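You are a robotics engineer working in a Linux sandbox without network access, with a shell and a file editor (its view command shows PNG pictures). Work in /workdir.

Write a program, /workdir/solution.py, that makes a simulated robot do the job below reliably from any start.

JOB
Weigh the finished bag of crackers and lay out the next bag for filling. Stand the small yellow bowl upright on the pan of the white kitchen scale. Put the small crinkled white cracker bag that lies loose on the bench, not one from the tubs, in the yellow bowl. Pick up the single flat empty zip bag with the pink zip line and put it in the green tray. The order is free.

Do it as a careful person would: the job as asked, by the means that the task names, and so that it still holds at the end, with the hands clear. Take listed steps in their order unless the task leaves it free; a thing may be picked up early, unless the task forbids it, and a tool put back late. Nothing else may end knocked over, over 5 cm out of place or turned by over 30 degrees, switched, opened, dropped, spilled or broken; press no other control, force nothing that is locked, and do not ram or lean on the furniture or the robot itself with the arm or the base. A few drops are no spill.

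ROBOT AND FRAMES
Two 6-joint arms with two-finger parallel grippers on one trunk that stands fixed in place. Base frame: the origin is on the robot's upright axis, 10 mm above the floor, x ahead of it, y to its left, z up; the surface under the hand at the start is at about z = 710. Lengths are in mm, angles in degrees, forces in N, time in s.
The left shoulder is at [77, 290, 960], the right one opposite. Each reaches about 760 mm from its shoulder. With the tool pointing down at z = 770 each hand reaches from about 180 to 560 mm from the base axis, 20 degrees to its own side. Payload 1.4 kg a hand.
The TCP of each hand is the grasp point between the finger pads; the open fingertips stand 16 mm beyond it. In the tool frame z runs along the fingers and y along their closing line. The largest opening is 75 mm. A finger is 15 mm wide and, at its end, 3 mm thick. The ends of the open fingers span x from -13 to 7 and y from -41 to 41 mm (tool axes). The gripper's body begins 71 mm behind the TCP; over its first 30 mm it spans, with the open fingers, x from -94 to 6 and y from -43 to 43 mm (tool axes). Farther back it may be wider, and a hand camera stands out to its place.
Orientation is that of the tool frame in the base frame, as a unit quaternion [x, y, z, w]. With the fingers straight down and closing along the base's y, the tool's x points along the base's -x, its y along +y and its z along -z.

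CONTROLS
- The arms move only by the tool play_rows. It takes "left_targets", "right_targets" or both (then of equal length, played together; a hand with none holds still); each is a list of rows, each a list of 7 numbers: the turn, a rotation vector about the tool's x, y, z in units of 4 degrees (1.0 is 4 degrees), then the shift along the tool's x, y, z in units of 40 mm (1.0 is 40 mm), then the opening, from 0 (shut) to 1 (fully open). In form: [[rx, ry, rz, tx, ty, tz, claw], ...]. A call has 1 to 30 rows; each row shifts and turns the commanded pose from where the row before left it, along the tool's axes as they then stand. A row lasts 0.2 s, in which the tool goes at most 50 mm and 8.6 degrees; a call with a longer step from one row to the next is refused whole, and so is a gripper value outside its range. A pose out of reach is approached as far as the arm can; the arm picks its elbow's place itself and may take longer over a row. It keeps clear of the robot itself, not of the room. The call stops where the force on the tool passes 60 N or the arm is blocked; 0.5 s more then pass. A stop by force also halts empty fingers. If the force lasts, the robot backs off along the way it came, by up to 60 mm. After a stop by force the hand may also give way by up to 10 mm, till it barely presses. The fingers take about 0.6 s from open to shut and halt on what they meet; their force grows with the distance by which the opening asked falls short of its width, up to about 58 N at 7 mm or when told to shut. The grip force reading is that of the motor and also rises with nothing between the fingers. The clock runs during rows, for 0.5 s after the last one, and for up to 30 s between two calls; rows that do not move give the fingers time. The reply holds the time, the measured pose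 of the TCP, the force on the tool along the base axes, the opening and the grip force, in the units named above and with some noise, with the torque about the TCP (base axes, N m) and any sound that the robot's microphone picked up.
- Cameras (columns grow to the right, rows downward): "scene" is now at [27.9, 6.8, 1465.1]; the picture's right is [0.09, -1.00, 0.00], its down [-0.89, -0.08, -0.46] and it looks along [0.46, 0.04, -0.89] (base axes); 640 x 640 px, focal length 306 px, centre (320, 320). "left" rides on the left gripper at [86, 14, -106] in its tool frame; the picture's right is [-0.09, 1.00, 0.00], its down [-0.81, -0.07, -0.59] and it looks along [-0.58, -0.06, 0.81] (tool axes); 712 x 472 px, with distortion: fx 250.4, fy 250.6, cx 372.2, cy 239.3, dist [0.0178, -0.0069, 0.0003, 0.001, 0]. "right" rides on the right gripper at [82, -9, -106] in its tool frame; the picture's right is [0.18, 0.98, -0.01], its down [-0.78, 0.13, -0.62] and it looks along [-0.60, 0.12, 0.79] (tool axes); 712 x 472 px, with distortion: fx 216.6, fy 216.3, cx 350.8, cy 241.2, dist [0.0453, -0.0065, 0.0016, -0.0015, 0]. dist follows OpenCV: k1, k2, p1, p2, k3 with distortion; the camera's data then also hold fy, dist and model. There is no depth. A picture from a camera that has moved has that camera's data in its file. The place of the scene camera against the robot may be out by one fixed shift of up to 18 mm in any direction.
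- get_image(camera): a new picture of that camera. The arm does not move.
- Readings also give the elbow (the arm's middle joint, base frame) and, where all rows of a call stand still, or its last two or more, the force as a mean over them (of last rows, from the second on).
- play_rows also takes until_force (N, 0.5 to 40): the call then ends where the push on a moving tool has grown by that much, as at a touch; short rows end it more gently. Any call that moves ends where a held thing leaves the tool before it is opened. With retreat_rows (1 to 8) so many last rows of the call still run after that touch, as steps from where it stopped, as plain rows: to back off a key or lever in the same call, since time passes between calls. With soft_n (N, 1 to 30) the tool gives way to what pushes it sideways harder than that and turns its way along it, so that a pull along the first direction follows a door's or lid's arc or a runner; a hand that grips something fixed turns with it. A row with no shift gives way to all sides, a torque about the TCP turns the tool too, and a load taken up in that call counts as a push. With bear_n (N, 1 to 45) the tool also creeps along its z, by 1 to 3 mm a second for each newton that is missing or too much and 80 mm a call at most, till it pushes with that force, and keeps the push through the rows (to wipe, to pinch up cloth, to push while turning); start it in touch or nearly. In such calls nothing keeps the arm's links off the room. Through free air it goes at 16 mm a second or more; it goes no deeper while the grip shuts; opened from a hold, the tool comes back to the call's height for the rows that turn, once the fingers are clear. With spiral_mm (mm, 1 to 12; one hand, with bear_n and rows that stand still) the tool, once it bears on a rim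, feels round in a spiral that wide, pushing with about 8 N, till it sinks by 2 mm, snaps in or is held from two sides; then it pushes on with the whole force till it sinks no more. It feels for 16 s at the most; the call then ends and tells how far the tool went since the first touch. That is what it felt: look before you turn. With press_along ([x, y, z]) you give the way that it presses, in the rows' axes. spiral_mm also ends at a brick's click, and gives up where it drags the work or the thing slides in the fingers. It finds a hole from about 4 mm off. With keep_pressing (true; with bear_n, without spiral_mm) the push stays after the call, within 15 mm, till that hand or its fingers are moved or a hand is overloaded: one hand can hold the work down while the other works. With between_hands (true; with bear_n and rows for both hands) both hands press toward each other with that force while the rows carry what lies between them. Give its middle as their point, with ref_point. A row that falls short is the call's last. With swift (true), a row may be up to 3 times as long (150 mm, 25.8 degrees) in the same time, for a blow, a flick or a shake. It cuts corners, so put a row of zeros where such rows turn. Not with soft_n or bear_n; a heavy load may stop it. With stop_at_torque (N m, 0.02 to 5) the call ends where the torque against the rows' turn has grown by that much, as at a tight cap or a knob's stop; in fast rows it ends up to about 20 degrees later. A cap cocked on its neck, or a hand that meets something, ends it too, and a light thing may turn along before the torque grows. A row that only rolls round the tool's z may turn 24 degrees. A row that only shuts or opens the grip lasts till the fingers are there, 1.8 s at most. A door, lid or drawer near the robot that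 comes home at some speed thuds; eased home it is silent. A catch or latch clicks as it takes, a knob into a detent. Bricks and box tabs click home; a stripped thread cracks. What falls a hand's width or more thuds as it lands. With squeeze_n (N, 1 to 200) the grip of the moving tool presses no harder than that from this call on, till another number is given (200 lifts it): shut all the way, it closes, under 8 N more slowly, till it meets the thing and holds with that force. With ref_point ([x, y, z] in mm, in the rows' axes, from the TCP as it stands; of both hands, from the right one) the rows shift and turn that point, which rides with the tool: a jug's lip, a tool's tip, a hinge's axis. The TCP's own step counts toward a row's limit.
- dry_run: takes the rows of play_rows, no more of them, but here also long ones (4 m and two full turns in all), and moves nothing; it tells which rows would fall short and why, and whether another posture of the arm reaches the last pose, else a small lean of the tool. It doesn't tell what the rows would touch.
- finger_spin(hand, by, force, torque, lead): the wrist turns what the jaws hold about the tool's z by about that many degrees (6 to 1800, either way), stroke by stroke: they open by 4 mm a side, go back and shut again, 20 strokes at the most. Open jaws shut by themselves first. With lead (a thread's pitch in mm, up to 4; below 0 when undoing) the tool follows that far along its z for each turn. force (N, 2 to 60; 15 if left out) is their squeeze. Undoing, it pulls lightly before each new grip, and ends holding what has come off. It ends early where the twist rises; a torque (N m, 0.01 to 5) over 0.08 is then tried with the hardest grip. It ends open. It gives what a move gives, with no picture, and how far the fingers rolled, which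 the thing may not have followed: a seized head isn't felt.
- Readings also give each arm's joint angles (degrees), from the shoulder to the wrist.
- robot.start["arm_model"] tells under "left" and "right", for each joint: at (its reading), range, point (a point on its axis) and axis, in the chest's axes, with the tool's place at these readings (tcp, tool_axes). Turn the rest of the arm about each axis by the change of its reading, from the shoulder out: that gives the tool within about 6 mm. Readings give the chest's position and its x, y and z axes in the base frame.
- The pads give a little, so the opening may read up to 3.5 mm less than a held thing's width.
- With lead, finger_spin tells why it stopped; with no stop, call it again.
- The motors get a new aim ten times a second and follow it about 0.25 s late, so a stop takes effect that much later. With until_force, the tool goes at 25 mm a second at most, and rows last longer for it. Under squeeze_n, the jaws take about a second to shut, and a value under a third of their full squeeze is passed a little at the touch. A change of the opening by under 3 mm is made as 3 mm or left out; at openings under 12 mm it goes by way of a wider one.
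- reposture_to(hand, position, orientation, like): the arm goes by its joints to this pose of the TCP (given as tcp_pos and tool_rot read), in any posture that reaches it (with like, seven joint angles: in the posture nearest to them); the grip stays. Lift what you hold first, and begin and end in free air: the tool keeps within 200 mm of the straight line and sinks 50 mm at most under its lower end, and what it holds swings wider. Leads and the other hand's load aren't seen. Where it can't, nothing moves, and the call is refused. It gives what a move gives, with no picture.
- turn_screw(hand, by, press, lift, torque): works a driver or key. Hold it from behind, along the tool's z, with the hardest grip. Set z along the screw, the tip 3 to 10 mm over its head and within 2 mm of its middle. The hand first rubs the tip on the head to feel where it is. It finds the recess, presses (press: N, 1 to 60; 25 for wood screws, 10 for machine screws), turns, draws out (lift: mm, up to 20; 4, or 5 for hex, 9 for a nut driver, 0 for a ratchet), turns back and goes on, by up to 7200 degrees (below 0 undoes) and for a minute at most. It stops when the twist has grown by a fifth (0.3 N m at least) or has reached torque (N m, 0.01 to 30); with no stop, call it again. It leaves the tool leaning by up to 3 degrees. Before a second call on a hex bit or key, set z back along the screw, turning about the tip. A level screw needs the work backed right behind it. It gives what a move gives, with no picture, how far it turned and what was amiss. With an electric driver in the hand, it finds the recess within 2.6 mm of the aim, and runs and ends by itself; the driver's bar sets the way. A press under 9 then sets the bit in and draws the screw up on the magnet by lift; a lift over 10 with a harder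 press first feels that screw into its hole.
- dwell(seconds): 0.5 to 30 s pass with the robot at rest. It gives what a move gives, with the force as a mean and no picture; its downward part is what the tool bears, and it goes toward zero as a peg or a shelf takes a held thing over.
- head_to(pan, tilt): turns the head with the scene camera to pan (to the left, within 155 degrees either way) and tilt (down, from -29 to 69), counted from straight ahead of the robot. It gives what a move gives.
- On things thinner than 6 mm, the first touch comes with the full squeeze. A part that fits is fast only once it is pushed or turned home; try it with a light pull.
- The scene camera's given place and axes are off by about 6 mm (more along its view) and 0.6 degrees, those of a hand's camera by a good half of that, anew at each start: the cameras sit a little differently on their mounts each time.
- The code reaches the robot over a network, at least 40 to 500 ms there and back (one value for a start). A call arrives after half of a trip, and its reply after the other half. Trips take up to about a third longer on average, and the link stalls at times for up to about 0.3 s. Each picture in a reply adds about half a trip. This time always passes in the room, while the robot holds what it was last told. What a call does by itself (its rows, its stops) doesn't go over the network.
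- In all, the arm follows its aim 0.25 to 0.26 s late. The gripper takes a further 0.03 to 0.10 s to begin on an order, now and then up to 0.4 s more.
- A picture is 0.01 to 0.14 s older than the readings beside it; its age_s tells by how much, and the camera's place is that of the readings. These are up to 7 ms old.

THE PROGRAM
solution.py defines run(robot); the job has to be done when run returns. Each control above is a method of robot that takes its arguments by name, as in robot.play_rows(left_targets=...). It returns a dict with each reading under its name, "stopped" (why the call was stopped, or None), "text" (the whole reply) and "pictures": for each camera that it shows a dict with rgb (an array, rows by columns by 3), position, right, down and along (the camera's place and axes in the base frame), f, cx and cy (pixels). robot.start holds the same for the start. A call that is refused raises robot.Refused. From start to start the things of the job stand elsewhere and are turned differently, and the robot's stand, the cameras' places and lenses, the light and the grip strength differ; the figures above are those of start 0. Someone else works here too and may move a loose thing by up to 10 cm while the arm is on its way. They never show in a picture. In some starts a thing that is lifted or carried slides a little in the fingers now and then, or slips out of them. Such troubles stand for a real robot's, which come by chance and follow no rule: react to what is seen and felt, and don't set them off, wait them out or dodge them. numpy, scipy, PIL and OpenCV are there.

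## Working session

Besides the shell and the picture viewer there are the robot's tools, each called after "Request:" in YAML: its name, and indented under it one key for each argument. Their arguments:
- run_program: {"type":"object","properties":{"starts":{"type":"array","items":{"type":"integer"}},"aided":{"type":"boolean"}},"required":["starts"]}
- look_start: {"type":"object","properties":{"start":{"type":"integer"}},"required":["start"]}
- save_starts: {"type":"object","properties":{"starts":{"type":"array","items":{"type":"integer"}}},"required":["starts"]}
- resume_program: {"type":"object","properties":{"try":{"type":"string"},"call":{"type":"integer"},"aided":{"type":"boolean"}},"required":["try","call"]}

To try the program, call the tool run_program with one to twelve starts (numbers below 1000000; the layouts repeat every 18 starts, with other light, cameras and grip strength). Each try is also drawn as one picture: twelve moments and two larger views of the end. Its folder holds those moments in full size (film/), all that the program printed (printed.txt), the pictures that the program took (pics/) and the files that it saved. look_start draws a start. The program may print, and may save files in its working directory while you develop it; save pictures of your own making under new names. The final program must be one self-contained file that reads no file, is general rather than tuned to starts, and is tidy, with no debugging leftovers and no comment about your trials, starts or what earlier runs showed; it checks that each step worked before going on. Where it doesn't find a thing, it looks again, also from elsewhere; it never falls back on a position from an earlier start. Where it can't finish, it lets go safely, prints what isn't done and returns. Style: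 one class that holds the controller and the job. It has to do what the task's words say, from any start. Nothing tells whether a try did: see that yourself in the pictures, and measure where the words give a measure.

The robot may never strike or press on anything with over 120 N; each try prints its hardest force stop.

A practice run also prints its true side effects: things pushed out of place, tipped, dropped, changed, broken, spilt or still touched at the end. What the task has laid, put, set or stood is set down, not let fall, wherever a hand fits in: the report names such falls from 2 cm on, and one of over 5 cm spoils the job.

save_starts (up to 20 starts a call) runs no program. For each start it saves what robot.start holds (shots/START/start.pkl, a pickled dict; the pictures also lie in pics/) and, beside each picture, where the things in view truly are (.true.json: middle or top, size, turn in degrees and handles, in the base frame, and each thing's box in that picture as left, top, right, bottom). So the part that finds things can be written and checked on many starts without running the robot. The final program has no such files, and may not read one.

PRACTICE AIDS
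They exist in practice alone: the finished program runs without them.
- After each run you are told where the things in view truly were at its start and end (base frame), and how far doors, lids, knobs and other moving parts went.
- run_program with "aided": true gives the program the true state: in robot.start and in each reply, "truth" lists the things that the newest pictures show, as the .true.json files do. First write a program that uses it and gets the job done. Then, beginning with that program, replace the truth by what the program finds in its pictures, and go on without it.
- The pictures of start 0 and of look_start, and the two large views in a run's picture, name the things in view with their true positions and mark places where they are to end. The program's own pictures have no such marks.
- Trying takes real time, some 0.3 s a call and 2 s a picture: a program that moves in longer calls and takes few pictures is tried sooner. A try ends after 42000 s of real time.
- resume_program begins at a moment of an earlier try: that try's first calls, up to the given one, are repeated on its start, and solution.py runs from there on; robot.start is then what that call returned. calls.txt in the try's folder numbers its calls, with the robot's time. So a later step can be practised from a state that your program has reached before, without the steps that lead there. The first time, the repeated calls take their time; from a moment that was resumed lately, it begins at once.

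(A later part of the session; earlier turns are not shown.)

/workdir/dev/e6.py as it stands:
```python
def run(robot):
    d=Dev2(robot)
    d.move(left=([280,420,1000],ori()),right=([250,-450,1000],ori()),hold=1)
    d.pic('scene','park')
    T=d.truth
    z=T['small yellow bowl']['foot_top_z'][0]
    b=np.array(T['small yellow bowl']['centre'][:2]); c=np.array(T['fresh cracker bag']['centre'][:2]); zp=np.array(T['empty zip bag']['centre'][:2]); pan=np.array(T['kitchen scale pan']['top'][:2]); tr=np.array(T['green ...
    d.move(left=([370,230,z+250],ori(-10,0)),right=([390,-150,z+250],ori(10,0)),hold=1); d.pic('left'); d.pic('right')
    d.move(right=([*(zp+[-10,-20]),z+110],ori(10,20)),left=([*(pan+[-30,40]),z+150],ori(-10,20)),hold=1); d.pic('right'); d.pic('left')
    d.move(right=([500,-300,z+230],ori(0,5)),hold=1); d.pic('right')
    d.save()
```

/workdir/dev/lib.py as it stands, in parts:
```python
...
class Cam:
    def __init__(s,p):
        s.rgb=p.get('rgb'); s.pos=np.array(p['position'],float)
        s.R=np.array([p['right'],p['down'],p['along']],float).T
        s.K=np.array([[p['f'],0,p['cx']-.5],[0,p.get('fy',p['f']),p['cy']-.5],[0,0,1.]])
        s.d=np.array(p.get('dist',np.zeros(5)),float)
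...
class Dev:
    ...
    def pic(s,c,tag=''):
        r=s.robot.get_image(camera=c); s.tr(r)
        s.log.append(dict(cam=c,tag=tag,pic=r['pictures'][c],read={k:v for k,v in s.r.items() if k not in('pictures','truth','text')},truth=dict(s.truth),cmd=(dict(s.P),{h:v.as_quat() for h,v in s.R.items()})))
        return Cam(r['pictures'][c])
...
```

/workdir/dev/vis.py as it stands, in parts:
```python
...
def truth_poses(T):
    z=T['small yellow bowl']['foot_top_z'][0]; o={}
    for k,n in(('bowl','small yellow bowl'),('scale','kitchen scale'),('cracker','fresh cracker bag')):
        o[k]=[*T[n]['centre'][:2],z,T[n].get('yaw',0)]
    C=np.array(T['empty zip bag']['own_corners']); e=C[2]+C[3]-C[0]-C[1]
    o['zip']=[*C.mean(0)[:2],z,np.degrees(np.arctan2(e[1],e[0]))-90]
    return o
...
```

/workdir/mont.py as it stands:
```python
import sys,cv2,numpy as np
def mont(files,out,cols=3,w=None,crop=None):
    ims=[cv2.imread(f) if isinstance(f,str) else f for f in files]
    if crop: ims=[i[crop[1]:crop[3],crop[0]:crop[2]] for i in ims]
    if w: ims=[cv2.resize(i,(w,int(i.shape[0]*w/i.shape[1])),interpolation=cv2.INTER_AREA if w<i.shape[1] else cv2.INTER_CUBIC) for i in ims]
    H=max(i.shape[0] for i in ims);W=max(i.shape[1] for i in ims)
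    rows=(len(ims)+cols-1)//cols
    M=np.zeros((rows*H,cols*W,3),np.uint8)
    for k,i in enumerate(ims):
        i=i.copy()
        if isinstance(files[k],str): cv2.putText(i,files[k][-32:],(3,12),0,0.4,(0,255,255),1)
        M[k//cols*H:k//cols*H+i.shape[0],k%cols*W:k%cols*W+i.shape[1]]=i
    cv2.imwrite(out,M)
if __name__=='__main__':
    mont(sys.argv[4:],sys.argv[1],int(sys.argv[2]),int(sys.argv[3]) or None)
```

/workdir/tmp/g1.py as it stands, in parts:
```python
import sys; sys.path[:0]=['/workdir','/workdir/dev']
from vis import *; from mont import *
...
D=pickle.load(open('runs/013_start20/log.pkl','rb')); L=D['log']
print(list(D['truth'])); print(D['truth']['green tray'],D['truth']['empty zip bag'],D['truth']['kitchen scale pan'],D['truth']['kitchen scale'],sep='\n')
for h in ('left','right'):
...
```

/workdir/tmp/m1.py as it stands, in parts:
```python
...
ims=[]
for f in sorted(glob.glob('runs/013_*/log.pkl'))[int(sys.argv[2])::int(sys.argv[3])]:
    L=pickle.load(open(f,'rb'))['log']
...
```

View /workdir/tmp/a.png

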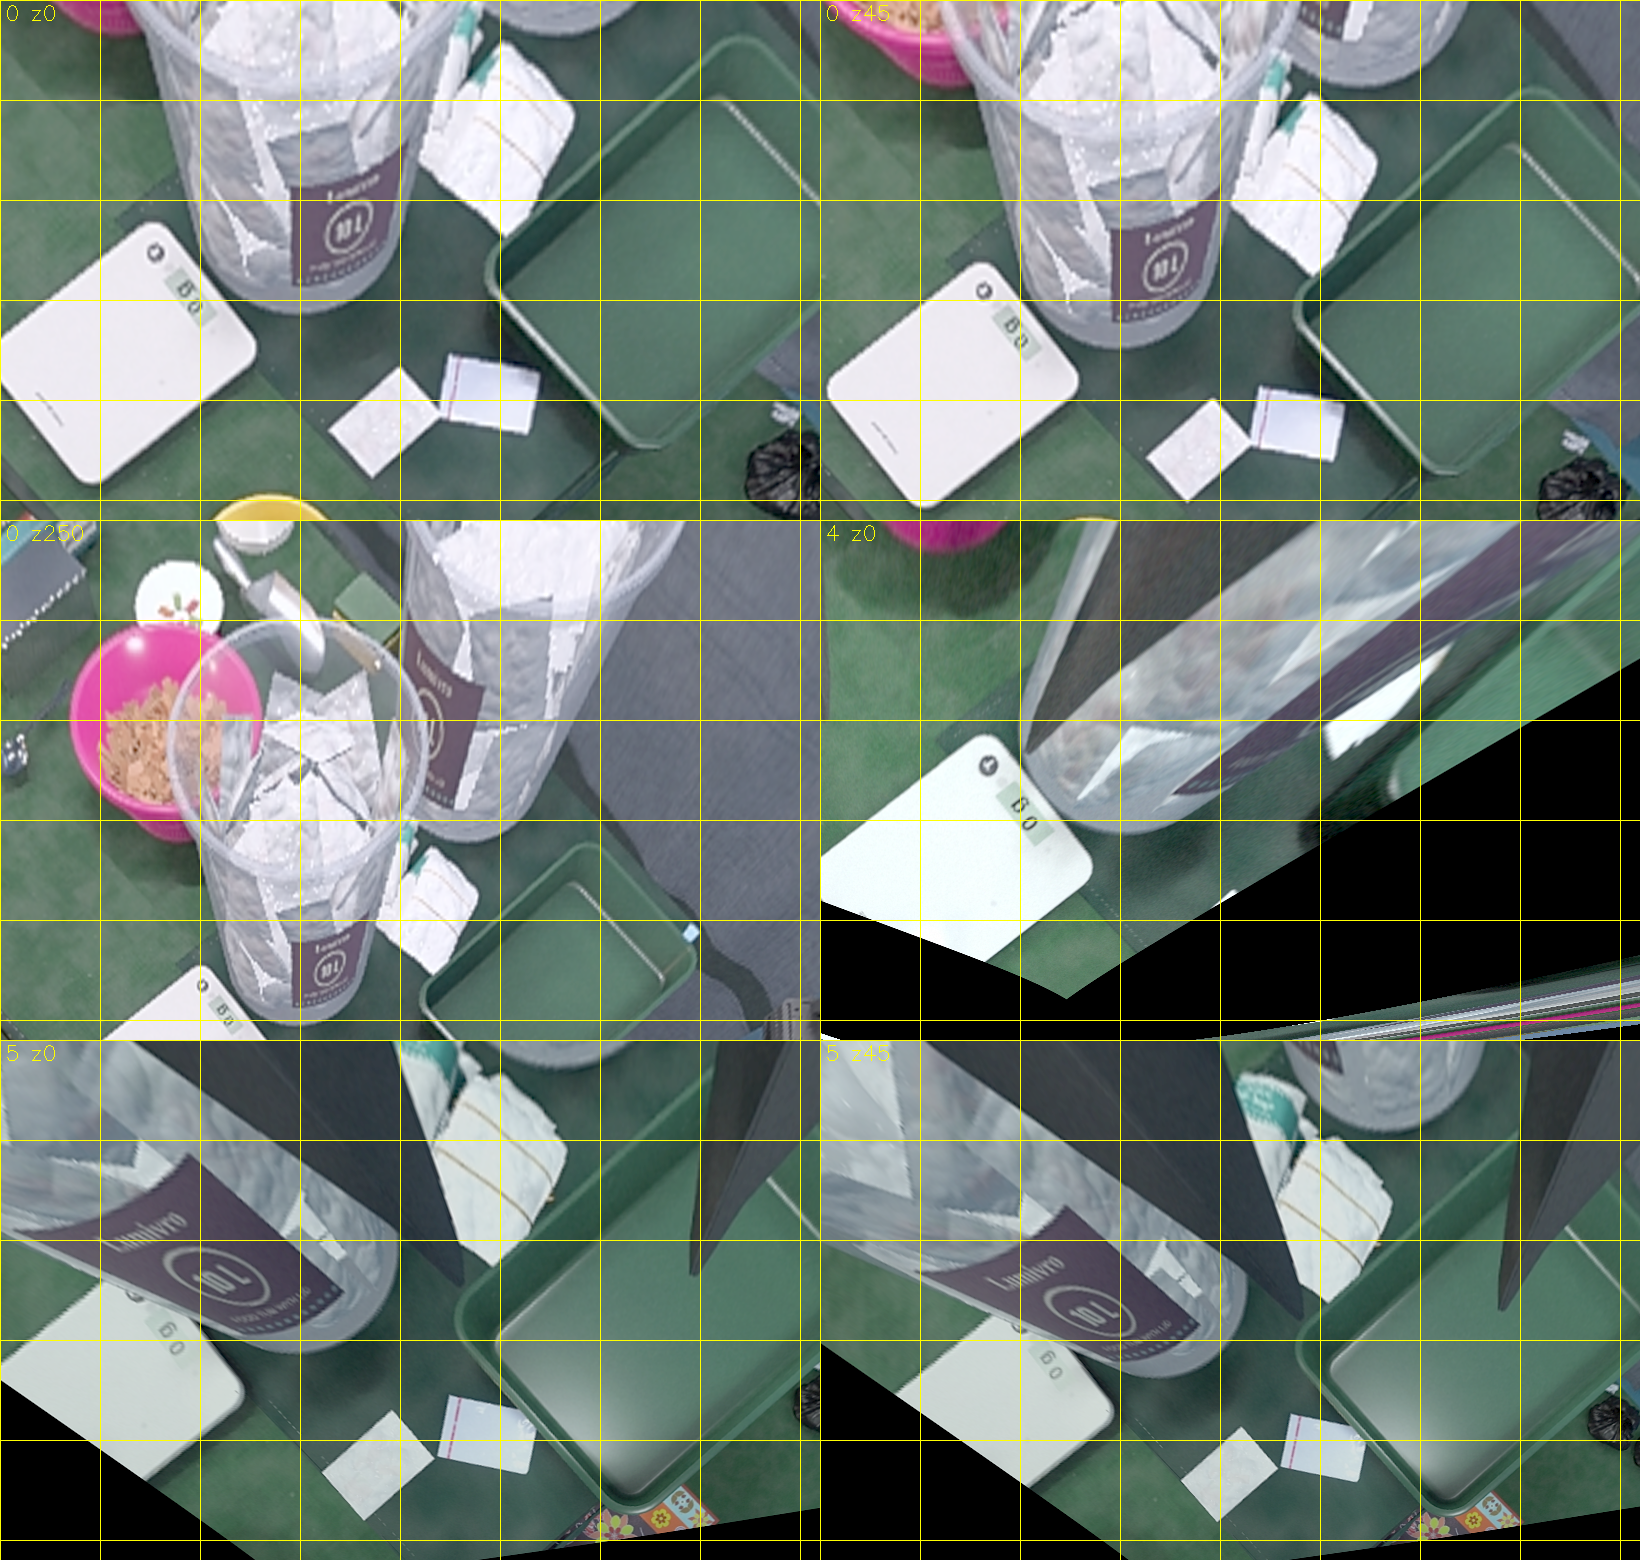

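```bash
mkdir -p /workdir/src && cd /workdir && cat > src/a_head.py <<'E'
"""Weigh the finished bag of crackers and lay out the next zip bag.

The cameras keep a small map: the bench height, the pose and size of each thing, and the
error with which each camera's place is read. Every move is planned in that map, and the
job is a loop that looks at what is still undone and does the next step.
"""
from itertools import product
from types import SimpleNamespace

import cv2
import numpy as np
from scipy.ndimage import map_coordinates
from scipy.spatial.transform import Rotation

SIDES = {"left": 1, "right": -1}
UP = np.array([0.0, 0.0, 1.0])
FULL_GAP = 75.0
FINGERTIP = 16.0

# A thing is the solid between two level rounded rectangles (length along its x, length
# along its y, corner radius, height). The first is the outline by which it is found.
SHAPES = {
    "tub": ((266, 266, 133, 237), (200, 200, 100, 0)),
    "bowl": ((142, 142, 71, 46.5), (96, 96, 48, 0)),
    "tray": ((350, 250, 30, 44), (317, 217, 20, 0)),
    "scale": ((220, 170, 18, 17), (216, 166, 18, 6)),
    "cracker bag": ((92, 62, 1, 10), (50, 25, 5, 19)),
    "zip bag": ((92, 62, 1, 1), (90, 60, 1, 0)),
}
BAGS = ("cracker bag", "zip bag")
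GOALS = {"cracker bag": "bowl", "bowl": "scale", "zip bag": "tray"}
FLOORS = {"bowl": 9.0, "scale": 18.0, "tray": 4.0}
PAN_OFFSET = 18.0

# The part of the bench that is searched, as a grid seen from above.
CELL = 3.0
GRID = np.stack(np.mgrid[120:960:CELL, -660:560:CELL], axis=-1)


class Trouble(Exception):
    """A step cannot go on as planned."""


class Job:
    def __init__(self, robot):
        self.robot = robot
        self.reading = robot.start
        self.gap = {hand: FULL_GAP for hand in SIDES}
        self.load = None
        self.known = set()
        self.last_view = {}
        self.slot = {"bench": np.arange(1)}
        for name in ("scene", *SIDES, *SHAPES):
            used = sum(map(len, self.slot.values()))
            self.slot[name] = used + np.arange(8 if name in SHAPES else 6)
        self.state = np.zeros(sum(map(len, self.slot.values())))
        self.cov = np.eye(len(self.state))
        self.assume("bench", [715], [15])
        self.assume("scene", np.zeros(6), [10, 10, 10, 0.6, 0.6, 0.6])
        for name in SHAPES:
            size = self.slot[name][6:]
            self.cov[np.ix_(size, size)] = 1.5 ** 2 + 0.5 ** 2 * np.eye(2)

E
cat > src/b_see.py <<'E'
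    # ---------------------------------------------------------------- geometry

    @staticmethod
    def turn(x=0.0, y=0.0, z=0.0):
        """The rotation matrix of a rotation vector given in degrees."""
        return cv2.Rodrigues(np.radians([x, y, z], dtype=float))[0]

    @staticmethod
    def degrees(rot):
        """The rotation vector of a rotation matrix, in degrees."""
        return np.degrees(Rotation.from_matrix(rot).as_rotvec())

    @staticmethod
    def beyond(ring, points):
        """How far points lie outside a rounded rectangle; negative within it."""
        length, width, radius = ring[:3]
        a = np.abs(points[..., 0]) - length / 2 + radius
        b = np.abs(points[..., 1]) - width / 2 + radius
        return np.hypot(a.clip(0), b.clip(0)) + np.maximum(a, b).clip(max=0) - radius

    @staticmethod
    def contour(ring, count=80):
        """Evenly spaced points round a rounded rectangle, anticlockwise."""
        length, width, radius, height = ring
        angle = (np.arange(4)[:, None] + np.linspace(0.001, 0.999, 16)).ravel() * np.pi / 2
        out = np.c_[np.cos(angle), np.sin(angle)]
        path = out * radius + np.sign(out) * [length / 2 - radius, width / 2 - radius]
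        path = np.r_[path, path[:1]]
        run = np.r_[0, np.linalg.norm(np.diff(path, axis=0), axis=1).cumsum()]
        at = np.linspace(0, run[-1], count, endpoint=False)
        return np.c_[np.interp(at, run, path[:, 0]), np.interp(at, run, path[:, 1]),
                     np.full(count, height)]

    # --------------------------------------------------------------------- map
    # A thing: x, y, height over the bench, two tilts, yaw, two sizes in percent.
    # A camera: the shift and the turn from its read place to its true one.

    def assume(self, name, values, spread):
        """Set the leading entries of a map item, forgetting what was known of them."""
        index = self.slot[name][:len(values)]
        self.state[index] = values
        self.cov[index, :] = self.cov[:, index] = 0
        self.cov[index, index] = np.square(spread)

    def frame(self, name):
        """The middle of a thing's foot and its axes."""
        x, y, lift, tilt_x, tilt_y, yaw = self.state[self.slot[name][:6]]
        return np.array([x, y, self.state[0] + lift]), self.turn(tilt_x, tilt_y) @ self.turn(z=yaw)

    def placed(self, name, points):
        """Where points of a thing's shape are in the map."""
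        foot, axes = self.frame(name)
        size = 1 + self.state[self.slot[name][6:]] / 100
        return foot + (points * [*size, size.mean()]) @ axes.T

    def outside(self, name, points):
        """How far points lie outside a thing's outline, seen from above."""
        foot, axes = self.frame(name)
        return self.beyond(SHAPES[name][0], (points[..., :2] - foot[:2]) @ axes[:2, :2])

    def read_pose(self, hand):
        return (np.array(self.reading[f"{hand}_tcp_pos"], float),
                Rotation.from_quat(self.reading[f"{hand}_tool_rot"]).as_matrix())

    def pose(self, hand):
        """The tool's pose in the map: its reading, corrected by what its camera saw."""
        pos, rot = self.read_pose(hand)
        error = self.state[self.slot[hand]]
        return pos + error[:3], self.turn(*error[3:]) @ rot

    @staticmethod
    def gripper(gap):
        """The corners of the two wedge-shaped fingers and of their rail, in tool axes."""
        finger = np.array([(x, gap / 2 + y, z) for back, thick, z in ((-5, 3, 16), (-94, 34, -60))
                           for x in (7, back) for y in (0, thick)], float)
        rail = np.array([(x, y, z) for z in (-58, -112) for x in (-94, -5) for y in (-50, 50)], float)
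        return finger, finger * [1, -1, 1], rail

    # ---------------------------------------------------------------- pictures

    def eye(self, view):
        """A picture's camera place and axes in the map."""
        error = self.state[self.slot[view.camera]]
        turn = self.turn(*error[3:])
        return view.pivot + error[:3] + turn @ (view.place - view.pivot), turn @ view.axes

    def project(self, view, points):
        """The pixels of map points; those beside or behind the camera land far outside."""
        place, axes = self.eye(view)
        local = (points - place) @ axes
        depth = np.maximum(local[..., 2], np.hypot(local[..., 0], local[..., 1]) / 8 + 1e-6)
        x, y = local[..., 0] / depth, local[..., 1] / depth
        k1, k2, p1, p2, k3 = view.dist
        r = np.minimum(x * x + y * y, view.widest)
        gain = 1 + r * (k1 + r * (k2 + r * k3))
        bent = (x * gain + 2 * p1 * x * y + p2 * (r + 2 * x * x),
                y * gain + 2 * p2 * x * y + p1 * (r + 2 * y * y))
        return np.stack(bent, axis=-1) * view.focal + view.centre

    def shadow(self, view, points, margin=0):
        """The pixels that a convex solid covers."""
        mask = np.zeros(view.white.shape, np.uint8)
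        hull = cv2.convexHull(self.project(view, points).round().astype(np.int32))
        cv2.fillConvexPoly(mask, hull, 1)
        cv2.polylines(mask, [hull], True, 1, 2 * margin + 1)
        return mask > 0

    def silhouette(self, view, name, margin=0):
        points = np.concatenate([self.contour(ring) for ring in SHAPES[name]])
        return self.shadow(view, self.placed(name, points), margin)

    def from_above(self, view, image, height):
        """An image laid on a level plane over the bench, on the search grid."""
        plane = np.dstack([GRID, np.full(GRID.shape[:2], self.state[0] + height)])
        pixels = self.project(view, plane).astype(np.float32)
        return cv2.remap(image.astype(np.float32), pixels, None, cv2.INTER_LINEAR)

    def picture(self, camera):
        """Take a picture, sort its colours and mark what the robot itself hides."""
        shot = self.robot.get_image(camera=camera)["pictures"][camera]
        rgb = cv2.GaussianBlur(np.asarray(shot["rgb"], np.float32), (0, 0), 0.8)
        red, green, blue = np.moveaxis(rgb, 2, 0)
        pale, bright = rgb.min(2), rgb.max(2)
        yellow = np.minimum(red, 1.3 * green) - blue
        place = np.array(shot["position"], float)
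        focal = np.array([shot["f"], shot.get("fy", shot["f"])], float)
        centre = np.array([shot["cx"], shot["cy"]]) - 0.5
        view = SimpleNamespace(
            camera=camera, place=place, focal=focal, centre=centre,
            pivot=self.read_pose(camera)[0] if camera in SIDES else place,
            axes=np.array([shot["right"], shot["down"], shot["along"]], float).T,
            dist=shot.get("dist", np.zeros(5)), widest=1.1 * np.sum((centre / focal) ** 2),
            white=(pale > 115) & (pale > 0.68 * bright),
            yellow=(yellow > 45) & (yellow > 0.3 * bright),
            green=(green > 1.12 * red) & (green > blue) & (bright < 170),
            pink=((red + blue) / 2 - green) / (bright + 1),
            contrast={**dict.fromkeys(SHAPES, pale), "bowl": yellow, "tray": 5 * (green - red)},
            shade=np.log(rgb + 15))
        view.hidden = self.robot_shadow(view)
        return view

    def robot_shadow(self, view):
        """The pixels covered by the robot and by a bag that it holds."""
        cube = np.array(list(product((-1, 1), repeat=3)))
        solids = [[42, 0, 895] + cube * [115, 405, 8]] if view.camera == "scene" else []
        for hand in SIDES if view.camera == "scene" else [view.camera]:
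            pos, rot = self.pose(hand)
            solids += [pos + part @ rot.T for part in self.gripper(self.reading[f"{hand}_finger_gap"])]
            if view.camera == "scene":
                arm = [pos + rot @ [-44, 0, -110], pos + rot @ [-44, 0, -240],
                       self.reading[f"{hand}_elbow"], [80, 300 * SIDES[hand], 960]]
                solids += [np.r_[a + 38 * cube, b + 38 * cube] for a, b in zip(arm, arm[1:])]
                solids.append(pos + ([50, 0, -108] + cube * [55, 28, 18]) @ rot.T)
        return np.any([self.shadow(view, solid, 5) for solid in solids], axis=0)

    # ---------------------------------------------------------- finding things

    def stencils(self, ring):
        """For each turn of an outline, its distance map on a patch of the grid."""
        cells = int(np.hypot(*ring[:2]) / 2 / CELL) + 6
        patch = np.stack(np.mgrid[-cells:cells + 1, -cells:cells + 1], axis=-1) * CELL
        step = 180 if ring[0] == ring[1] else 10 if ring[0] < 150 else 4
        for yaw in range(-90, 90, step):
            yield yaw, self.beyond(ring, patch @ self.turn(z=yaw)[:2, :2])

    @staticmethod
    def average(image, weights):
        """The weighted mean of an image round each of its cells."""
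        kernel = (weights / max(np.abs(weights).sum(), 1e-6)).astype(np.float32)
        return cv2.filter2D(image, -1, kernel, borderType=cv2.BORDER_CONSTANT)

    def best_place(self, scores, name=None):
        """The best of the score maps by yaw, favouring the place where a thing was last."""
        favour = 1.0
        if name in self.known:
            away = np.linalg.norm(GRID - self.frame(name)[0][:2], axis=-1)
            favour = np.interp(away, (15, 50, 130, 200), (1, 0.85, 0.75, 0.5))
        yaw = max(scores, key=lambda key: (scores[key] * favour).max())
        score = scores[yaw] * favour
        cell = np.unravel_index(score.argmax(), score.shape)
        return SimpleNamespace(score=score[cell], xy=GRID[cell], yaw=yaw)

    def match_colour(self, ring, inner, outer):
        """Score maps for an outline filled with a colour and surrounded by another."""
        return {yaw: self.average(inner, (depth < 0) & (depth > (-18 if ring[0] == ring[1] else -40))).clip(0)
                * self.average(outer, (depth > 1) & (depth < 11)).clip(0)
                for yaw, depth in self.stencils(ring)}

    def evidence(self, view, colour, unseen, height, excused=False):
        """From above: what speaks for a thing's inside, and what for its surroundings."""
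        inner = np.where(unseen, 0, np.where(colour, 1, np.where(excused, 0, -1)))
        outer = np.where(unseen, 0, np.where(colour, -1.5, 0.5))
        return self.from_above(view, inner, height), self.from_above(view, outer, height) + 0.5

    def match_outline(self, view, name, colour, unseen):
        """Score maps for a rim that shows as an edge round a field of about one colour."""
        ring = SHAPES[name][0]
        shade = cv2.GaussianBlur(self.from_above(view, view.shade, ring[3]), (0, 0), 0.8)
        seen = cv2.erode(self.from_above(view, ~unseen, ring[3]), np.ones((7, 7)))
        slope = np.gradient(shade, axis=0) + 1j * np.gradient(shade, axis=1)
        field = (slope ** 2).sum(2)
        field = (seen * field / (np.abs(field) + 0.05 ** 2)).astype(np.complex64)
        fill = self.from_above(view, np.where(colour | unseen, 0, -1), ring[3]) + 1
        scores = {}
        for yaw, depth in self.stencils(ring):
            normal = np.gradient(depth, CELL, axis=0) + 1j * np.gradient(depth, CELL, axis=1)
            rim = np.exp(-0.5 * ((depth + 1) / 3) ** 2) * normal ** 2
            rim /= np.abs(rim).sum()
            edge = sum(self.average(part(field).copy(), part(rim)) * np.abs(part(rim)).sum()
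                       for part in (np.real, np.imag))
            scores[yaw] = edge * self.average(fill, depth < 0) ** 2
        return scores

    def pink_line(self, view, spot, unseen):
        """How far the pinkest pixels of a bag stand out from the rest of it."""
        outline = self.contour((*SHAPES["zip bag"][0][:3], 5)) @ self.turn(z=spot.yaw).T
        white = cv2.morphologyEx(view.white.astype(np.uint8), cv2.MORPH_CLOSE, np.ones((7, 7)))
        pink = view.pink[self.shadow(view, outline + [*spot.xy, self.state[0]]) & (white > 0) & ~unseen]
        return np.percentile(pink, 97.5) - np.percentile(pink, 70) if len(pink) > 30 else 0.0

    def note(self, view, name, spot, height):
        """Enter a thing found on the plane at that height, on what it rests on there."""
        goal = GOALS.get(name)
        lift = FLOORS[goal] if goal in self.known and self.outside(goal, spot.xy) < -20 else 0.0
        place = self.eye(view)[0] - self.state[0] * UP
        along = (place[2] - lift - SHAPES[name][0][3]) / (place[2] - height)
        xy = place[:2] + (spot.xy - place[:2]) * along
        slot = self.slot[name]
        yaw = self.state[slot[5]] + (spot.yaw - self.state[slot[5]] + 90) % 180 - 90
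        self.state[slot[[0, 1, 5]]] = *xy, yaw
        if name not in self.known or abs(lift - self.state[slot[2]]) > 3:
            self.assume(name, [*xy, lift, 0, 0, yaw], [30, 30, 0.6, 0.3, 0.3, 20])
        self.known.add(name)

    def spot_things(self, view):
        """Find the large things roughly; returns their names."""
        found, unseen = [], view.hidden
        for name in ("bowl", "tub", "scale", "tray"):
            ring = SHAPES[name][0]
            height = ring[3] + self.state[self.slot[name][2]]
            if name == "bowl" or name == "scale":
                colour = view.yellow if name == "bowl" else view.white
                scores, least = self.match_colour(ring, *self.evidence(view, colour, unseen, height)), 0.25
            elif name == "tray":
                scores, least = self.match_outline(view, name, view.green | view.white, unseen), 0.2
            elif view.camera == "scene":
                scores, least = self.match_outline(view, name, ~view.green, unseen), 0.25
                scores = {yaw: score * (GRID[..., 0] < 850) for yaw, score in scores.items()}
            else:
                scores = None
            spot = scores and self.best_place(scores, name)
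            if spot and spot.score > least:
                self.note(view, name, spot, height)
                found.append(name)
            if name in self.known and name in ("bowl", "tub"):
                unseen = unseen | self.silhouette(view, name, 3)
            view.__dict__.setdefault("spots", {})[name] = spot
        return found

    def spot_bags(self, view):
        """Find the two loose bags roughly, telling them apart by the pink zip line."""
        cover = {name: self.silhouette(view, name, 3) & (name in self.known)
                 for name in SHAPES if name not in BAGS}
        unseen = view.hidden | (cover["tub"] | cover["scale"]) & ~cover["bowl"]
        inner, outer = self.evidence(view, view.white, unseen, 5, cover["bowl"] | cover["tray"])
        ring, spots = SHAPES["zip bag"][0], []
        while len(spots) < 5:
            spot = self.best_place(self.match_colour(ring, inner, outer))
            if spot.score < 0.12:
                break
            spot.pink = self.pink_line(view, spot, unseen)
            spots.append(spot)
            taken = self.beyond(ring, (GRID - spot.xy) @ self.turn(z=spot.yaw)[:2, :2]) < 4
            inner[taken] = inner[taken].clip(max=0)
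            outer[taken] = outer[taken].clip(0.5)
        view.bags = spots
        return []

    # --------------------------------------------------------- fitting the map

    def edges(self, view, name, blocked, span):
        """Points of a thing's outline, each with the nearby image edge and its normal."""
        rings = SHAPES[name] if name in ("scale", "tub") else SHAPES[name][:1]
        loops = [self.contour(ring) for ring in rings]
        points = np.concatenate(loops)
        chord = np.concatenate([np.roll(loop, -1, 0) - np.roll(loop, 1, 0) for loop in loops])
        pixels = self.project(view, self.placed(name, points))
        tangent = self.project(view, self.placed(name, points + chord / 20)) - pixels
        normal = tangent[:, ::-1] * [-1, 1] / (np.linalg.norm(tangent, axis=1)[:, None] + 1e-9)
        steps = np.arange(-span - 2.5, span + 2.6, 0.5)
        probes = pixels[:, None] + normal[:, None] * steps[:, None]
        profile = map_coordinates(view.contrast[name], probes.T[::-1], order=1, mode="nearest").T
        drop, steps = profile[:, :-4] - profile[:, 4:], steps[2:-2]
        peak = (drop * np.exp(-0.5 * (steps / span) ** 2))[:, 3:-3].argmax(1)[:, None] + np.arange(7)
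        drop = np.take_along_axis(drop, peak, 1)
        weight = (drop - drop[:, 3:4] / 2).clip(0) + 1e-6
        edge = pixels + normal * np.average(steps[peak], 1, weight)[:, None]
        good = drop[:, 3] > 15
        checks = [(blocked, at + side * normal) for at in (pixels, edge) for side in (-2, 2)]
        if name != "tray":
            checks.append((self.silhouette(view, name), pixels + 2 * normal))
        for mask, at in checks:
            good &= map_coordinates(mask.view(np.uint8), at.T[::-1], order=0, cval=1) == 0
        return points[good], edge[good], normal[good]

    def misfit(self, view, name, points, edge, normal):
        return ((self.project(view, self.placed(name, points)) - edge) * normal).sum(1)

    def fit(self, view, names, before):
        """A Kalman update of the map from the outlines of the things in a picture.

        Each thing gets as much slack as it is seen to have moved by, so that one that was
        pushed does not drag the others or the camera along.
        """
        slack = np.zeros(len(self.state))
        for name in names:
            slack[self.slot[name][[0, 1, 5]]] = 30 ** 2
        for span in (12, 9, 6, 5, 4, 3, 3, 3):
            trust = np.linalg.inv(self.cov + np.diag(slack))
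            info, pull = trust.copy(), trust @ (before - self.state)
            cover = {name: self.silhouette(view, name, 1) for name in self.known}
            for name in names:
                fronts = {"bowl": (), "tub": ("scale",), "tray": ("tub",)}.get(name, SHAPES)
                blocked = np.any([view.hidden] + [cover[other] for other in fronts
                                                  if other != name and other in cover], axis=0)
                found = self.edges(view, name, blocked, span / 2 + 1 if view.camera == "scene" else span)
                if len(found[0]) < 8:
                    continue
                miss = self.misfit(view, name, *found)
                slopes = np.zeros((len(miss), len(self.state)))
                for index in np.r_[0, self.slot[view.camera], self.slot[name]]:
                    self.state[index] += 0.01
                    slopes[:, index] = (self.misfit(view, name, *found) - miss) / 0.01
                    self.state[index] -= 0.01
                rough = {"tub": 4.0, "tray": 2.0, "cracker bag": 0.7}.get(name, 0.3)
                noise = 0.3 + rough * np.linalg.norm(slopes[:, self.slot[name][:3]], axis=1)
                weight = 0.2 / noise ** 2 / (1 + (miss / (noise * span / 2)) ** 2)
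                info += slopes.T * weight @ slopes
                pull -= slopes.T * weight @ miss
            self.state += np.linalg.solve(info, pull)
            moved = slack * (trust @ (self.state - before))
            for name in names:
                x, y, yaw = self.slot[name][[0, 1, 5]]
                slack[[x, y, yaw]] = (moved[x] ** 2 + moved[y] ** 2 + moved[yaw] ** 2) / 3 + 0.1
        self.cov = np.linalg.inv(info)

    def drift(self, hand):
        """A hand's reading error changes with the arm's posture."""
        pos, rot = self.read_pose(hand)
        keep = 0.0
        if hand in self.last_view:
            old_pos, old_rot = self.last_view[hand]
            keep = 0.99 * np.exp(-np.linalg.norm(pos - old_pos) / 800
                                 - np.linalg.norm(self.degrees(rot @ old_rot.T)) / 200)
        self.last_view[hand] = pos, rot
        index = self.slot[hand]
        self.state[index] *= keep
        self.cov[index, :] *= keep
        self.cov[:, index] *= keep
        self.cov[index, index] += (1 - keep ** 2) * np.repeat([6.0, 2.5], 3) ** 2

    def look(self, camera):
        """Take a picture and bring the map up to date; view.seen names what it shows."""
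        if camera in SIDES:
            self.drift(camera)
        view = self.picture(camera)
        before, known = self.state.copy(), set(self.known)
        view.seen = self.spot_things(view) + self.spot_bags(view)
        for name in view.seen:
            slot = self.slot[name]
            if name not in known or self.state[slot[2]] != before[slot[2]]:
                before[slot] = self.state[slot]
        self.fit(view, view.seen, before)
        return view

E
cat > dev/off.py <<'E'
import sys; sys.path[:0]=['/workdir','/workdir/dev']
import pickle,glob,time,numpy as np,cv2
from mont import mont
exec(open('/workdir/src/a_head.py').read()+open('/workdir/src/b_see.py').read())
np.set_printoptions(precision=1,suppress=True,linewidth=200)
def truth(T):
    o={}
    for k,n in(('bowl','small yellow bowl'),('scale','kitchen scale'),('cracker bag','fresh cracker bag')): o[k]=np.array([*T[n]['centre'][:2],T[n].get('yaw',0)+90])
    C=np.array(T['empty zip bag']['own_corners']); e=C[2]+C[3]-C[0]-C[1]; o['zip bag']=np.array([*C.mean(0)[:2],np.degrees(np.arctan2(e[1],e[0]))])
    t=T['green tray']; o['tray']=np.array([*t['top'][:2],t['yaw']])
    return o,T['small yellow bowl']['foot_top_z'][0]
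class Fake:
    def __init__(s,L): s.start=L[0]['read']
    def get_image(s,camera): return {'pictures':{camera:s.e['pic']}}
def draw(j,v,rgb):
    im=rgb[:,:,::-1].copy(); im[v.hidden]=im[v.hidden]//2+np.uint8([60,0,0])
    for n in j.known:
        for r in SHAPES[n][:1+(n=='tub')]:
            for u in j.project(v,j.placed(n,j.contour(r)))[::2]: cv2.circle(im,tuple(u.round().astype(int).tolist()),1,((0,0,255) if n!='zip bag' else (255,0,0)) if n in v.seen else (0,255,255),-1)
    return im
def replay(f,cb):
    L=pickle.load(open(f,'rb'))['log']; r=Fake(L); j=Job(r)
    for i,e in enumerate(L):
        r.e=e; j.reading=e['read']; v=j.look(e['cam']); cb(j,v,e,i,L)
E
cat > tmp/o1.py <<'E'
import sys; sys.path[:0]=['/workdir/dev']
from off import *
from multiprocessing import Pool
cv2.setNumThreads(1)
def one(f):
    out=[];ims=[];t=time.time()
    def cb(j,v,e,i,L):
        T,z=truth(L[-1]['truth']); s=f"{f[-15:-8]} {i} dz{j.state[0]-z:5.1f} "
        for n in('bowl','scale','tray','tub'):
            sp=v.spots[n]
            if not sp: continue
            x=j.state[j.slot[n][[0,1,5]]]-T.get(n,0); x[2]=(x[2]+90)%180-90
            s+=f"{n[:2]} {sp.score:.2f} {x[0]:.0f},{x[1]:.0f}"+(f",{x[2]:.0f}" if n in('scale','tray') else '')+' '
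        for b in v.bags:
            n=[k[0] for k in BAGS if np.linalg.norm(b.xy-T[k][:2])<42]
            s+=f"|{''.join(n) or '-'} {b.score:.2f} {b.pink*100:.1f}"
        out.append(s); ims.append(draw(j,v,e['pic']['rgb']))
    replay(f,cb); return out,ims,time.time()-t
R=Pool(4).map(one,sorted(glob.glob('runs/013_*/log.pkl')))
for o,_,t in R: print('\n'.join(o))
print(t)
pickle.dump([r[1] for r in R],open('tmp/ims.pkl','wb'))
E
nproc; OMP_NUM_THREADS=1 python3 tmp/o1.py
```

```text
2
start19 0 dz  3.7 bo 0.45 -2,4 sc 0.71 -0,4,1 tr 0.71 0,5,1 tu 0.50 654,52 |z 0.86 4.2|c 0.82 1.0|- 0.18 0.6|- 0.19 0.6|- 0.18 0.7
start19 1 dz  3.8 bo 0.93 -1,-1 sc 0.32 -1,-3,0 tr 0.44 -1,-1,0 |c 0.83 1.1|z 0.78 9.9
start19 2 dz  2.3 bo 0.85 2,-2 sc 0.38 5,-1,1 tr 0.45 2,-2,0 |c 0.90 1.5|z 0.79 11.3|- 0.24 0.3|- 0.21 0.3|- 0.14 0.3
start19 3 dz  3.2 bo 0.05 3,-2 sc 0.26 5,0,1 tr 0.20 2,-0,1 |c 0.82 1.7|z 0.78 14.9|- 0.18 0.3|- 0.16 0.4
start19 4 dz  4.9 bo 0.28 5,2 sc 0.72 4,0,1 tr 0.15 2,2,1 |c 0.69 1.4|z 0.57 10.6
start19 5 dz  3.8 bo 0.00 6,1 sc 0.20 4,0,1 tr 0.51 2,1,1 |c 0.89 2.1|z 0.78 13.7|- 0.64 2.1|- 0.34 0.3|- 0.19 0.4
start20 0 dz  6.0 bo 0.47 1,-11 sc 0.56 4,-12,-0 tr 0.71 2,-14,0 tu 0.56 690,-11 |z 0.78 4.9|c 0.73 1.2|- 0.56 1.0|- 0.27 11.7|- 0.26 10.3
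start20 1 dz  2.5 bo 0.42 0,0 sc 0.48 1,-5,0 tr 0.24 -2,-7,0 |c 0.72 1.3|z 0.76 11.3
start20 2 dz  2.4 bo 0.49 1,0 sc 0.35 7,3,0 tr 0.32 -2,-5,-0 |c 0.88 1.2|z 0.84 8.7|- 0.21 0.3|- 0.27 0.9
start20 3 dz  2.4 bo 0.00 1,0 sc 0.23 6,3,0 tr 0.22 56,111,84 |c 0.88 1.2|z 0.84 15.0|- 0.15 1.3|- 0.12 0.5|- 0.12 0.2
start20 4 dz  1.1 bo 0.00 -1,-1 sc 0.50 5,2,0 tr 0.18 55,110,84 |- 0.31 0.6
start20 5 dz  2.2 bo 0.00 -1,-0 sc 0.34 4,3,0 tr 0.40 -2,-4,-0 |c 0.91 1.3|z 0.81 13.8|- 0.21 0.5|- 0.21 0.4|- 0.25 0.6
start21 0 dz -2.5 bo 0.40 10,-6 sc 0.54 9,-4,0 tr 0.60 12,-8,0 tu 0.60 671,71 |z 0.80 2.7|c 0.70 0.7|- 0.29 5.4|- 0.16 0.4|- 0.31 0.4
start21 1 dz 10.1 bo 0.33 17,-11 sc 0.36 11,-14,2 tr 0.34 20,-44,-3 |- 0.55 12.4|- 0.39 1.0
start21 2 dz 11.1 bo 0.38 17,-8 sc 0.49 21,-5,-0 tr 0.34 -2,-2,-2 |c 0.89 1.2|z 0.81 8.9|- 0.18 0.3|- 0.14 1.1|- 0.12 0.9
start21 3 dz 12.1 bo 0.00 18,-9 sc 0.30 60,14,-88 tr 0.18 -3,-1,-2 |c 0.92 1.2|z 0.67 12.7|- 0.17 1.9|- 0.14 1.1|- 0.14 0.3
start21 4 dz 10.3 bo 0.00 17,-9 sc 0.46 6,2,2 tr 0.21 -62,93,-3 |z 0.56 11.6|c 0.47 1.2|- 0.23 0.3
start21 5 dz  9.4 bo 0.00 17,-9 sc 0.19 6,2,2 tr 0.38 5,-5,-1 |c 0.88 1.7|z 0.74 11.1|- 0.62 1.9|- 0.16 1.5|- 0.15 0.3
start23 0 dz -4.7 bo 0.57 -1,4 sc 0.67 0,6,-0 tr 0.69 -2,4,-0 tu 0.42 696,93 |z 0.84 5.5|c 0.79 1.9|- 0.21 0.3|- 0.18 1.5|- 0.21 0.7
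start23 1 dz -2.8 bo 0.75 -1,-0 sc 0.52 -2,-0,-0 tr 0.34 -3,-1,-0 |c 0.86 1.5|z 0.83 9.6
start23 2 dz -0.2 bo 0.36 -3,-7 sc 0.45 -2,1,0 tr 0.53 -0,-1,1 |z 0.89 9.5|c 0.78 1.8|- 0.20 0.5|- 0.15 0.4|- 0.17 0.4
start23 3 dz  0.5 bo 0.00 -3,-7 sc 0.25 -2,1,1 tr 0.30 26,19,-1 |z 0.80 13.4|c 0.17 1.5|- 0.15 0.4|- 0.13 0.5
start23 4 dz -0.2 bo 0.00 -1,-7 sc 0.66 1,2,1 tr 0.28 15,9,-1 |z 0.50 12.3|- 0.27 0.2
start23 5 dz -0.9 bo 0.00 -1,-7 sc 0.02 1,2,1 tr 0.38 -1,-9,-0 |- 0.83 2.1|z 0.81 12.1|c 0.18 0.5|- 0.14 0.6|- 0.14 0.6
start26 0 dz  3.5 bo 0.11 -308,-131 sc 0.68 2,-7,-1 tr 0.63 5,-11,-0 tu 0.58 717,45 |z 0.75 3.2|c 0.74 1.1|- 0.25 5.5|- 0.18 0.5|- 0.16 0.5
start26 1 dz -0.5 bo 0.64 1,-2 sc 0.57 0,-3,-1 tr 0.40 3,-6,-0 |c 0.89 1.4|z 0.78 11.5
start26 2 dz -0.9 bo 0.81 -0,-1 sc 0.40 3,8,-0 tr 0.39 1,-2,-0 |c 0.91 1.1|z 0.89 9.7|- 0.21 0.3|- 0.13 0.3
start26 3 dz -0.3 bo 0.00 0,-1 sc 0.38 3,8,-0 tr 0.20 1,-1,-0 |z 0.78 12.0
start26 4 dz  1.1 bo 0.00 -0,-3 sc 0.71 2,3,-1 tr 0.28 0,-3,-0 |z 0.52 13.0|- 0.18 0.3
start26 5 dz  1.1 bo 0.00 -0,-3 sc 0.32 2,4,-1 tr 0.44 1,-2,-0 |z 0.82 10.5|- 0.53 1.8|- 0.39 0.3|c 0.33 1.2|- 0.20 3.0
start28 0 dz  2.3 bo 0.24 -295,-88 sc 0.64 7,3,-1 tr 0.72 3,3,-1 tu 0.56 663,40 |z 0.88 2.8|c 0.82 1.1|- 0.39 8.6|- 0.17 0.4|- 0.16 0.6
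start28 1 dz  1.0 bo 0.82 6,4 sc 0.61 6,2,-1 tr 0.27 2,3,-1 |c 0.83 0.8|z 0.77 10.1
start28 2 dz -0.0 bo 0.45 6,2 sc 0.59 10,7,-0 tr 0.45 4,3,-0 |z 0.90 9.1|c 0.88 1.2|- 0.16 0.3|- 0.14 0.3|- 0.16 0.3
start28 3 dz -0.0 bo 0.00 6,2 sc 0.19 10,7,-0 tr 0.20 4,3,-0 |z 0.89 11.7|- 0.13 0.3
start28 4 dz  0.2 bo 0.07 5,0 sc 0.70 8,4,-1 tr 0.27 3,2,-0 |z 0.70 10.4|- 0.23 0.3
start28 5 dz -0.6 bo 0.00 5,-0 sc 0.06 8,4,-1 tr 0.52 4,1,-0 |z 0.82 11.5|- 0.61 1.4|- 0.31 0.3|- 0.16 1.9|- 0.15 0.4
start29 0 dz  2.3 bo 0.53 -10,-3 sc 0.71 -9,1,1 tr 0.68 1,-4,1 tu 0.50 672,114 |z 0.79 4.7|c 0.73 0.8|- 0.46 2.6|- 0.30 5.5|- 0.19 1.0
start29 1 dz  2.2 bo 0.93 -2,-2 sc 0.52 -5,-3,1 tr 0.33 6,-6,1 |c 0.76 1.5|z 0.65 5.8
start29 2 dz  4.8 bo 0.91 -5,-13 sc 0.71 -4,-1,2 tr 0.46 6,-1,1 |z 0.84 11.7|c 0.83 0.9|- 0.18 0.9|- 0.15 0.2|- 0.20 0.4
start29 3 dz  4.1 bo 0.00 -5,-13 sc 0.24 -4,-2,2 tr 0.44 5,-3,1 |c 0.79 1.4|z 0.78 14.8|- 0.14 0.3
start29 4 dz  4.0 bo 0.25 -3,-11 sc 0.80 -2,-0,0 tr 0.23 7,-3,1 |c 0.85 1.0|z 0.74 4.5
start29 5 dz  3.5 bo 0.00 -4,-11 sc 0.02 -2,-1,0 tr 0.46 6,-4,1 |c 0.83 1.2|z 0.80 11.3|- 0.70 2.8|- 0.22 0.3|- 0.15 0.8
start30 0 dz -0.2 bo 0.21 -314,-118 sc 0.62 -18,-5,0 tr 0.65 -12,-9,0 tu 0.61 638,81 |c 0.79 0.8|z 0.31 5.5|- 0.22 4.2|- 0.22 0.4|- 0.30 0.4
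start30 1 dz -0.8 bo 0.85 -2,-4 sc 0.72 -3,-4,-0 tr 0.28 1,-7,0 |c 0.83 1.2|z 0.21 11.3
start30 2 dz  0.4 bo 0.51 -1,-2 sc 0.48 2,5,1 tr 0.50 1,1,0 |c 0.90 1.1|z 0.32 10.2|- 0.16 0.4|- 0.19 0.3|- 0.19 0.3
start30 3 dz  1.1 bo 0.00 -1,-1 sc 0.15 2,5,1 tr 0.38 1,2,0 |c 0.32 1.2|- 0.17 0.3|- 0.15 0.4
start30 4 dz  2.0 bo 0.19 -1,-3 sc 0.76 1,3,1 tr 0.13 0,1,-0 |z 0.22 8.9
start30 5 dz  1.4 bo 0.00 -1,-3 sc 0.03 2,3,1 tr 0.48 1,1,0 |- 0.58 2.0|c 0.40 1.4|- 0.25 0.3|- 0.19 1.8|- 0.15 0.5
start32 0 dz  0.8 bo 0.27 -2,-17 sc 0.54 -2,-14,0 tr 0.71 7,-13,0 tu 0.60 629,25 |c 0.61 1.7|z 0.61 5.0|- 0.57 2.9|- 0.41 4.7|- 0.18 1.6
start32 1 dz  4.1 bo 0.53 -1,-7 sc 0.49 -5,-8,0 tr 0.29 -73,57,1 |- 0.33 0.3|- 0.31 0.1|z 0.27 7.1|c 0.25 0.3
start32 2 dz  7.3 bo 0.28 1,-8 sc 0.51 4,-7,-1 tr 0.35 -19,60,88 |z 0.84 9.4|c 0.78 1.0|- 0.24 0.2|- 0.19 0.3|- 0.29 0.5
start32 3 dz  7.3 bo 0.00 1,-8 sc 0.21 4,-7,-1 tr 0.15 -19,60,88 |c 0.90 1.3|z 0.66 13.0|- 0.20 0.2|- 0.17 0.5|- 0.15 0.2
start32 4 dz  7.0 bo 0.03 -1,-8 sc 0.64 0,-4,-0 tr 0.13 -17,63,89 |c 0.33 2.4
start32 5 dz  5.9 bo 0.00 -1,-8 sc 0.13 0,-4,-0 tr 0.30 -12,-6,-3 |z 0.86 12.4|c 0.60 0.9|- 0.33 2.3|- 0.29 0.2|- 0.34 0.2
start33 0 dz  5.7 bo 0.46 -5,-10 sc 0.59 -5,-9,-0 tr 0.73 2,-12,-0 tu 0.64 634,22 |z 0.80 3.0|c 0.67 1.4|- 0.27 4.2|- 0.24 1.1|- 0.21 0.3
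start33 1 dz  0.1 bo 0.53 1,-2 sc 0.59 1,-1,0 tr 0.23 -60,3,-89 |c 0.88 1.4|z 0.79 12.1
start33 2 dz  2.2 bo 0.33 5,-1 sc 0.35 8,4,-0 tr 0.40 -3,2,-1 |c 0.82 1.1|z 0.82 7.2|- 0.19 0.4|- 0.15 0.4|- 0.21 0.3
start33 3 dz  4.8 bo 0.00 6,-2 sc 0.31 46,28,-78 tr 0.26 46,89,81 |z 0.86 12.4|- 0.21 0.3|- 0.17 0.4|c 0.13 0.5|- 0.12 1.0
start33 4 dz  3.6 bo 0.00 6,-2 sc 0.59 6,3,0 tr 0.23 18,4,-1 |- 0.26 0.5|z 0.17 17.9
start33 5 dz  3.2 bo 0.00 6,-2 sc 0.11 5,2,-0 tr 0.45 13,-2,-1 |z 0.71 12.6|- 0.37 0.3|- 0.24 0.8|- 0.41 1.7|- 0.56 1.2
start34 0 dz  5.8 bo 0.21 -297,-102 sc 0.70 17,-2,-0 tr 0.72 20,-2,-1 tu 0.57 716,34 |z 0.89 4.9|c 0.83 0.7|- 0.33 5.7|- 0.18 0.2|- 0.15 0.3
start34 1 dz  5.8 bo 0.61 7,0 sc 0.64 7,-1,-0 tr 0.18 9,0,-1 |c 0.92 1.0|z 0.84 9.3
start34 2 dz  7.4 bo 0.24 5,1 sc 0.55 3,1,0 tr 0.28 2,3,-0 |c 0.88 1.0|z 0.88 7.9|- 0.29 1.1|- 0.13 0.5
start34 3 dz  6.7 bo 0.00 5,1 sc 0.40 3,2,0 tr 0.27 20,38,-3 |z 0.75 11.7|c 0.37 1.2|- 0.17 0.6|- 0.14 0.7
start34 4 dz  6.9 bo 0.00 5,1 sc 0.67 3,1,0 tr 0.13 20,38,-3 |- 0.20 0.3
start34 5 dz  6.6 bo 0.00 5,1 sc 0.23 3,1,0 tr 0.48 -2,2,1 |z 0.90 9.6|c 0.79 1.2|- 0.36 0.9|- 0.13 0.8
start35 0 dz  6.9 bo 0.47 16,-11 sc 0.63 17,-11,-1 tr 0.68 20,-15,-0 tu 0.59 690,112 |z 0.78 3.1|c 0.74 1.1|- 0.35 5.1|- 0.16 0.2|- 0.19 0.3
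start35 1 dz  1.9 bo 0.56 5,-3 sc 0.61 5,-3,-0 tr 0.31 8,-6,-0 |c 0.93 1.6|z 0.80 10.4
start35 2 dz  7.4 bo 0.34 3,0 sc 0.29 6,12,-0 tr 0.40 -4,6,-1 |c 0.72 1.3|z 0.69 10.0|- 0.15 0.7
start35 3 dz  7.8 bo 0.00 1,1 sc 0.17 4,13,0 tr 0.29 -5,9,-1 |z 0.78 15.2|- 0.14 1.0|- 0.13 0.9|- 0.12 0.4
start35 4 dz  7.5 bo 0.00 1,0 sc 0.68 3,11,-0 tr 0.20 -6,7,-1 |z 0.60 9.7|c 0.19 1.4|- 0.16 0.6
start35 5 dz  5.9 bo 0.00 1,-1 sc 0.03 4,10,-0 tr 0.46 -3,5,-0 |z 0.65 11.8|- 0.62 1.4|c 0.42 1.8|- 0.18 0.4
27.179225206375122
```

```bash
cd /workdir && cat > tmp/v.py <<'E'
import sys; sys.path[:0]=['/workdir']
from mont import *; import pickle
I=pickle.load(open('tmp/ims.pkl','rb'))
mont([cv2.copyMakeBorder(I[a][b][40:512],0,0,36,36,0) if I[a][b].shape[0]==640 else I[a][b] for a,b in eval(sys.argv[1])],'tmp/a.png',3,600)
E
python3 tmp/v.py "[(4,0),(1,0),(8,0),(2,1),(2,2),(11,2),(8,1),(9,3),(3,2)]"
```

```text
(no output)
```

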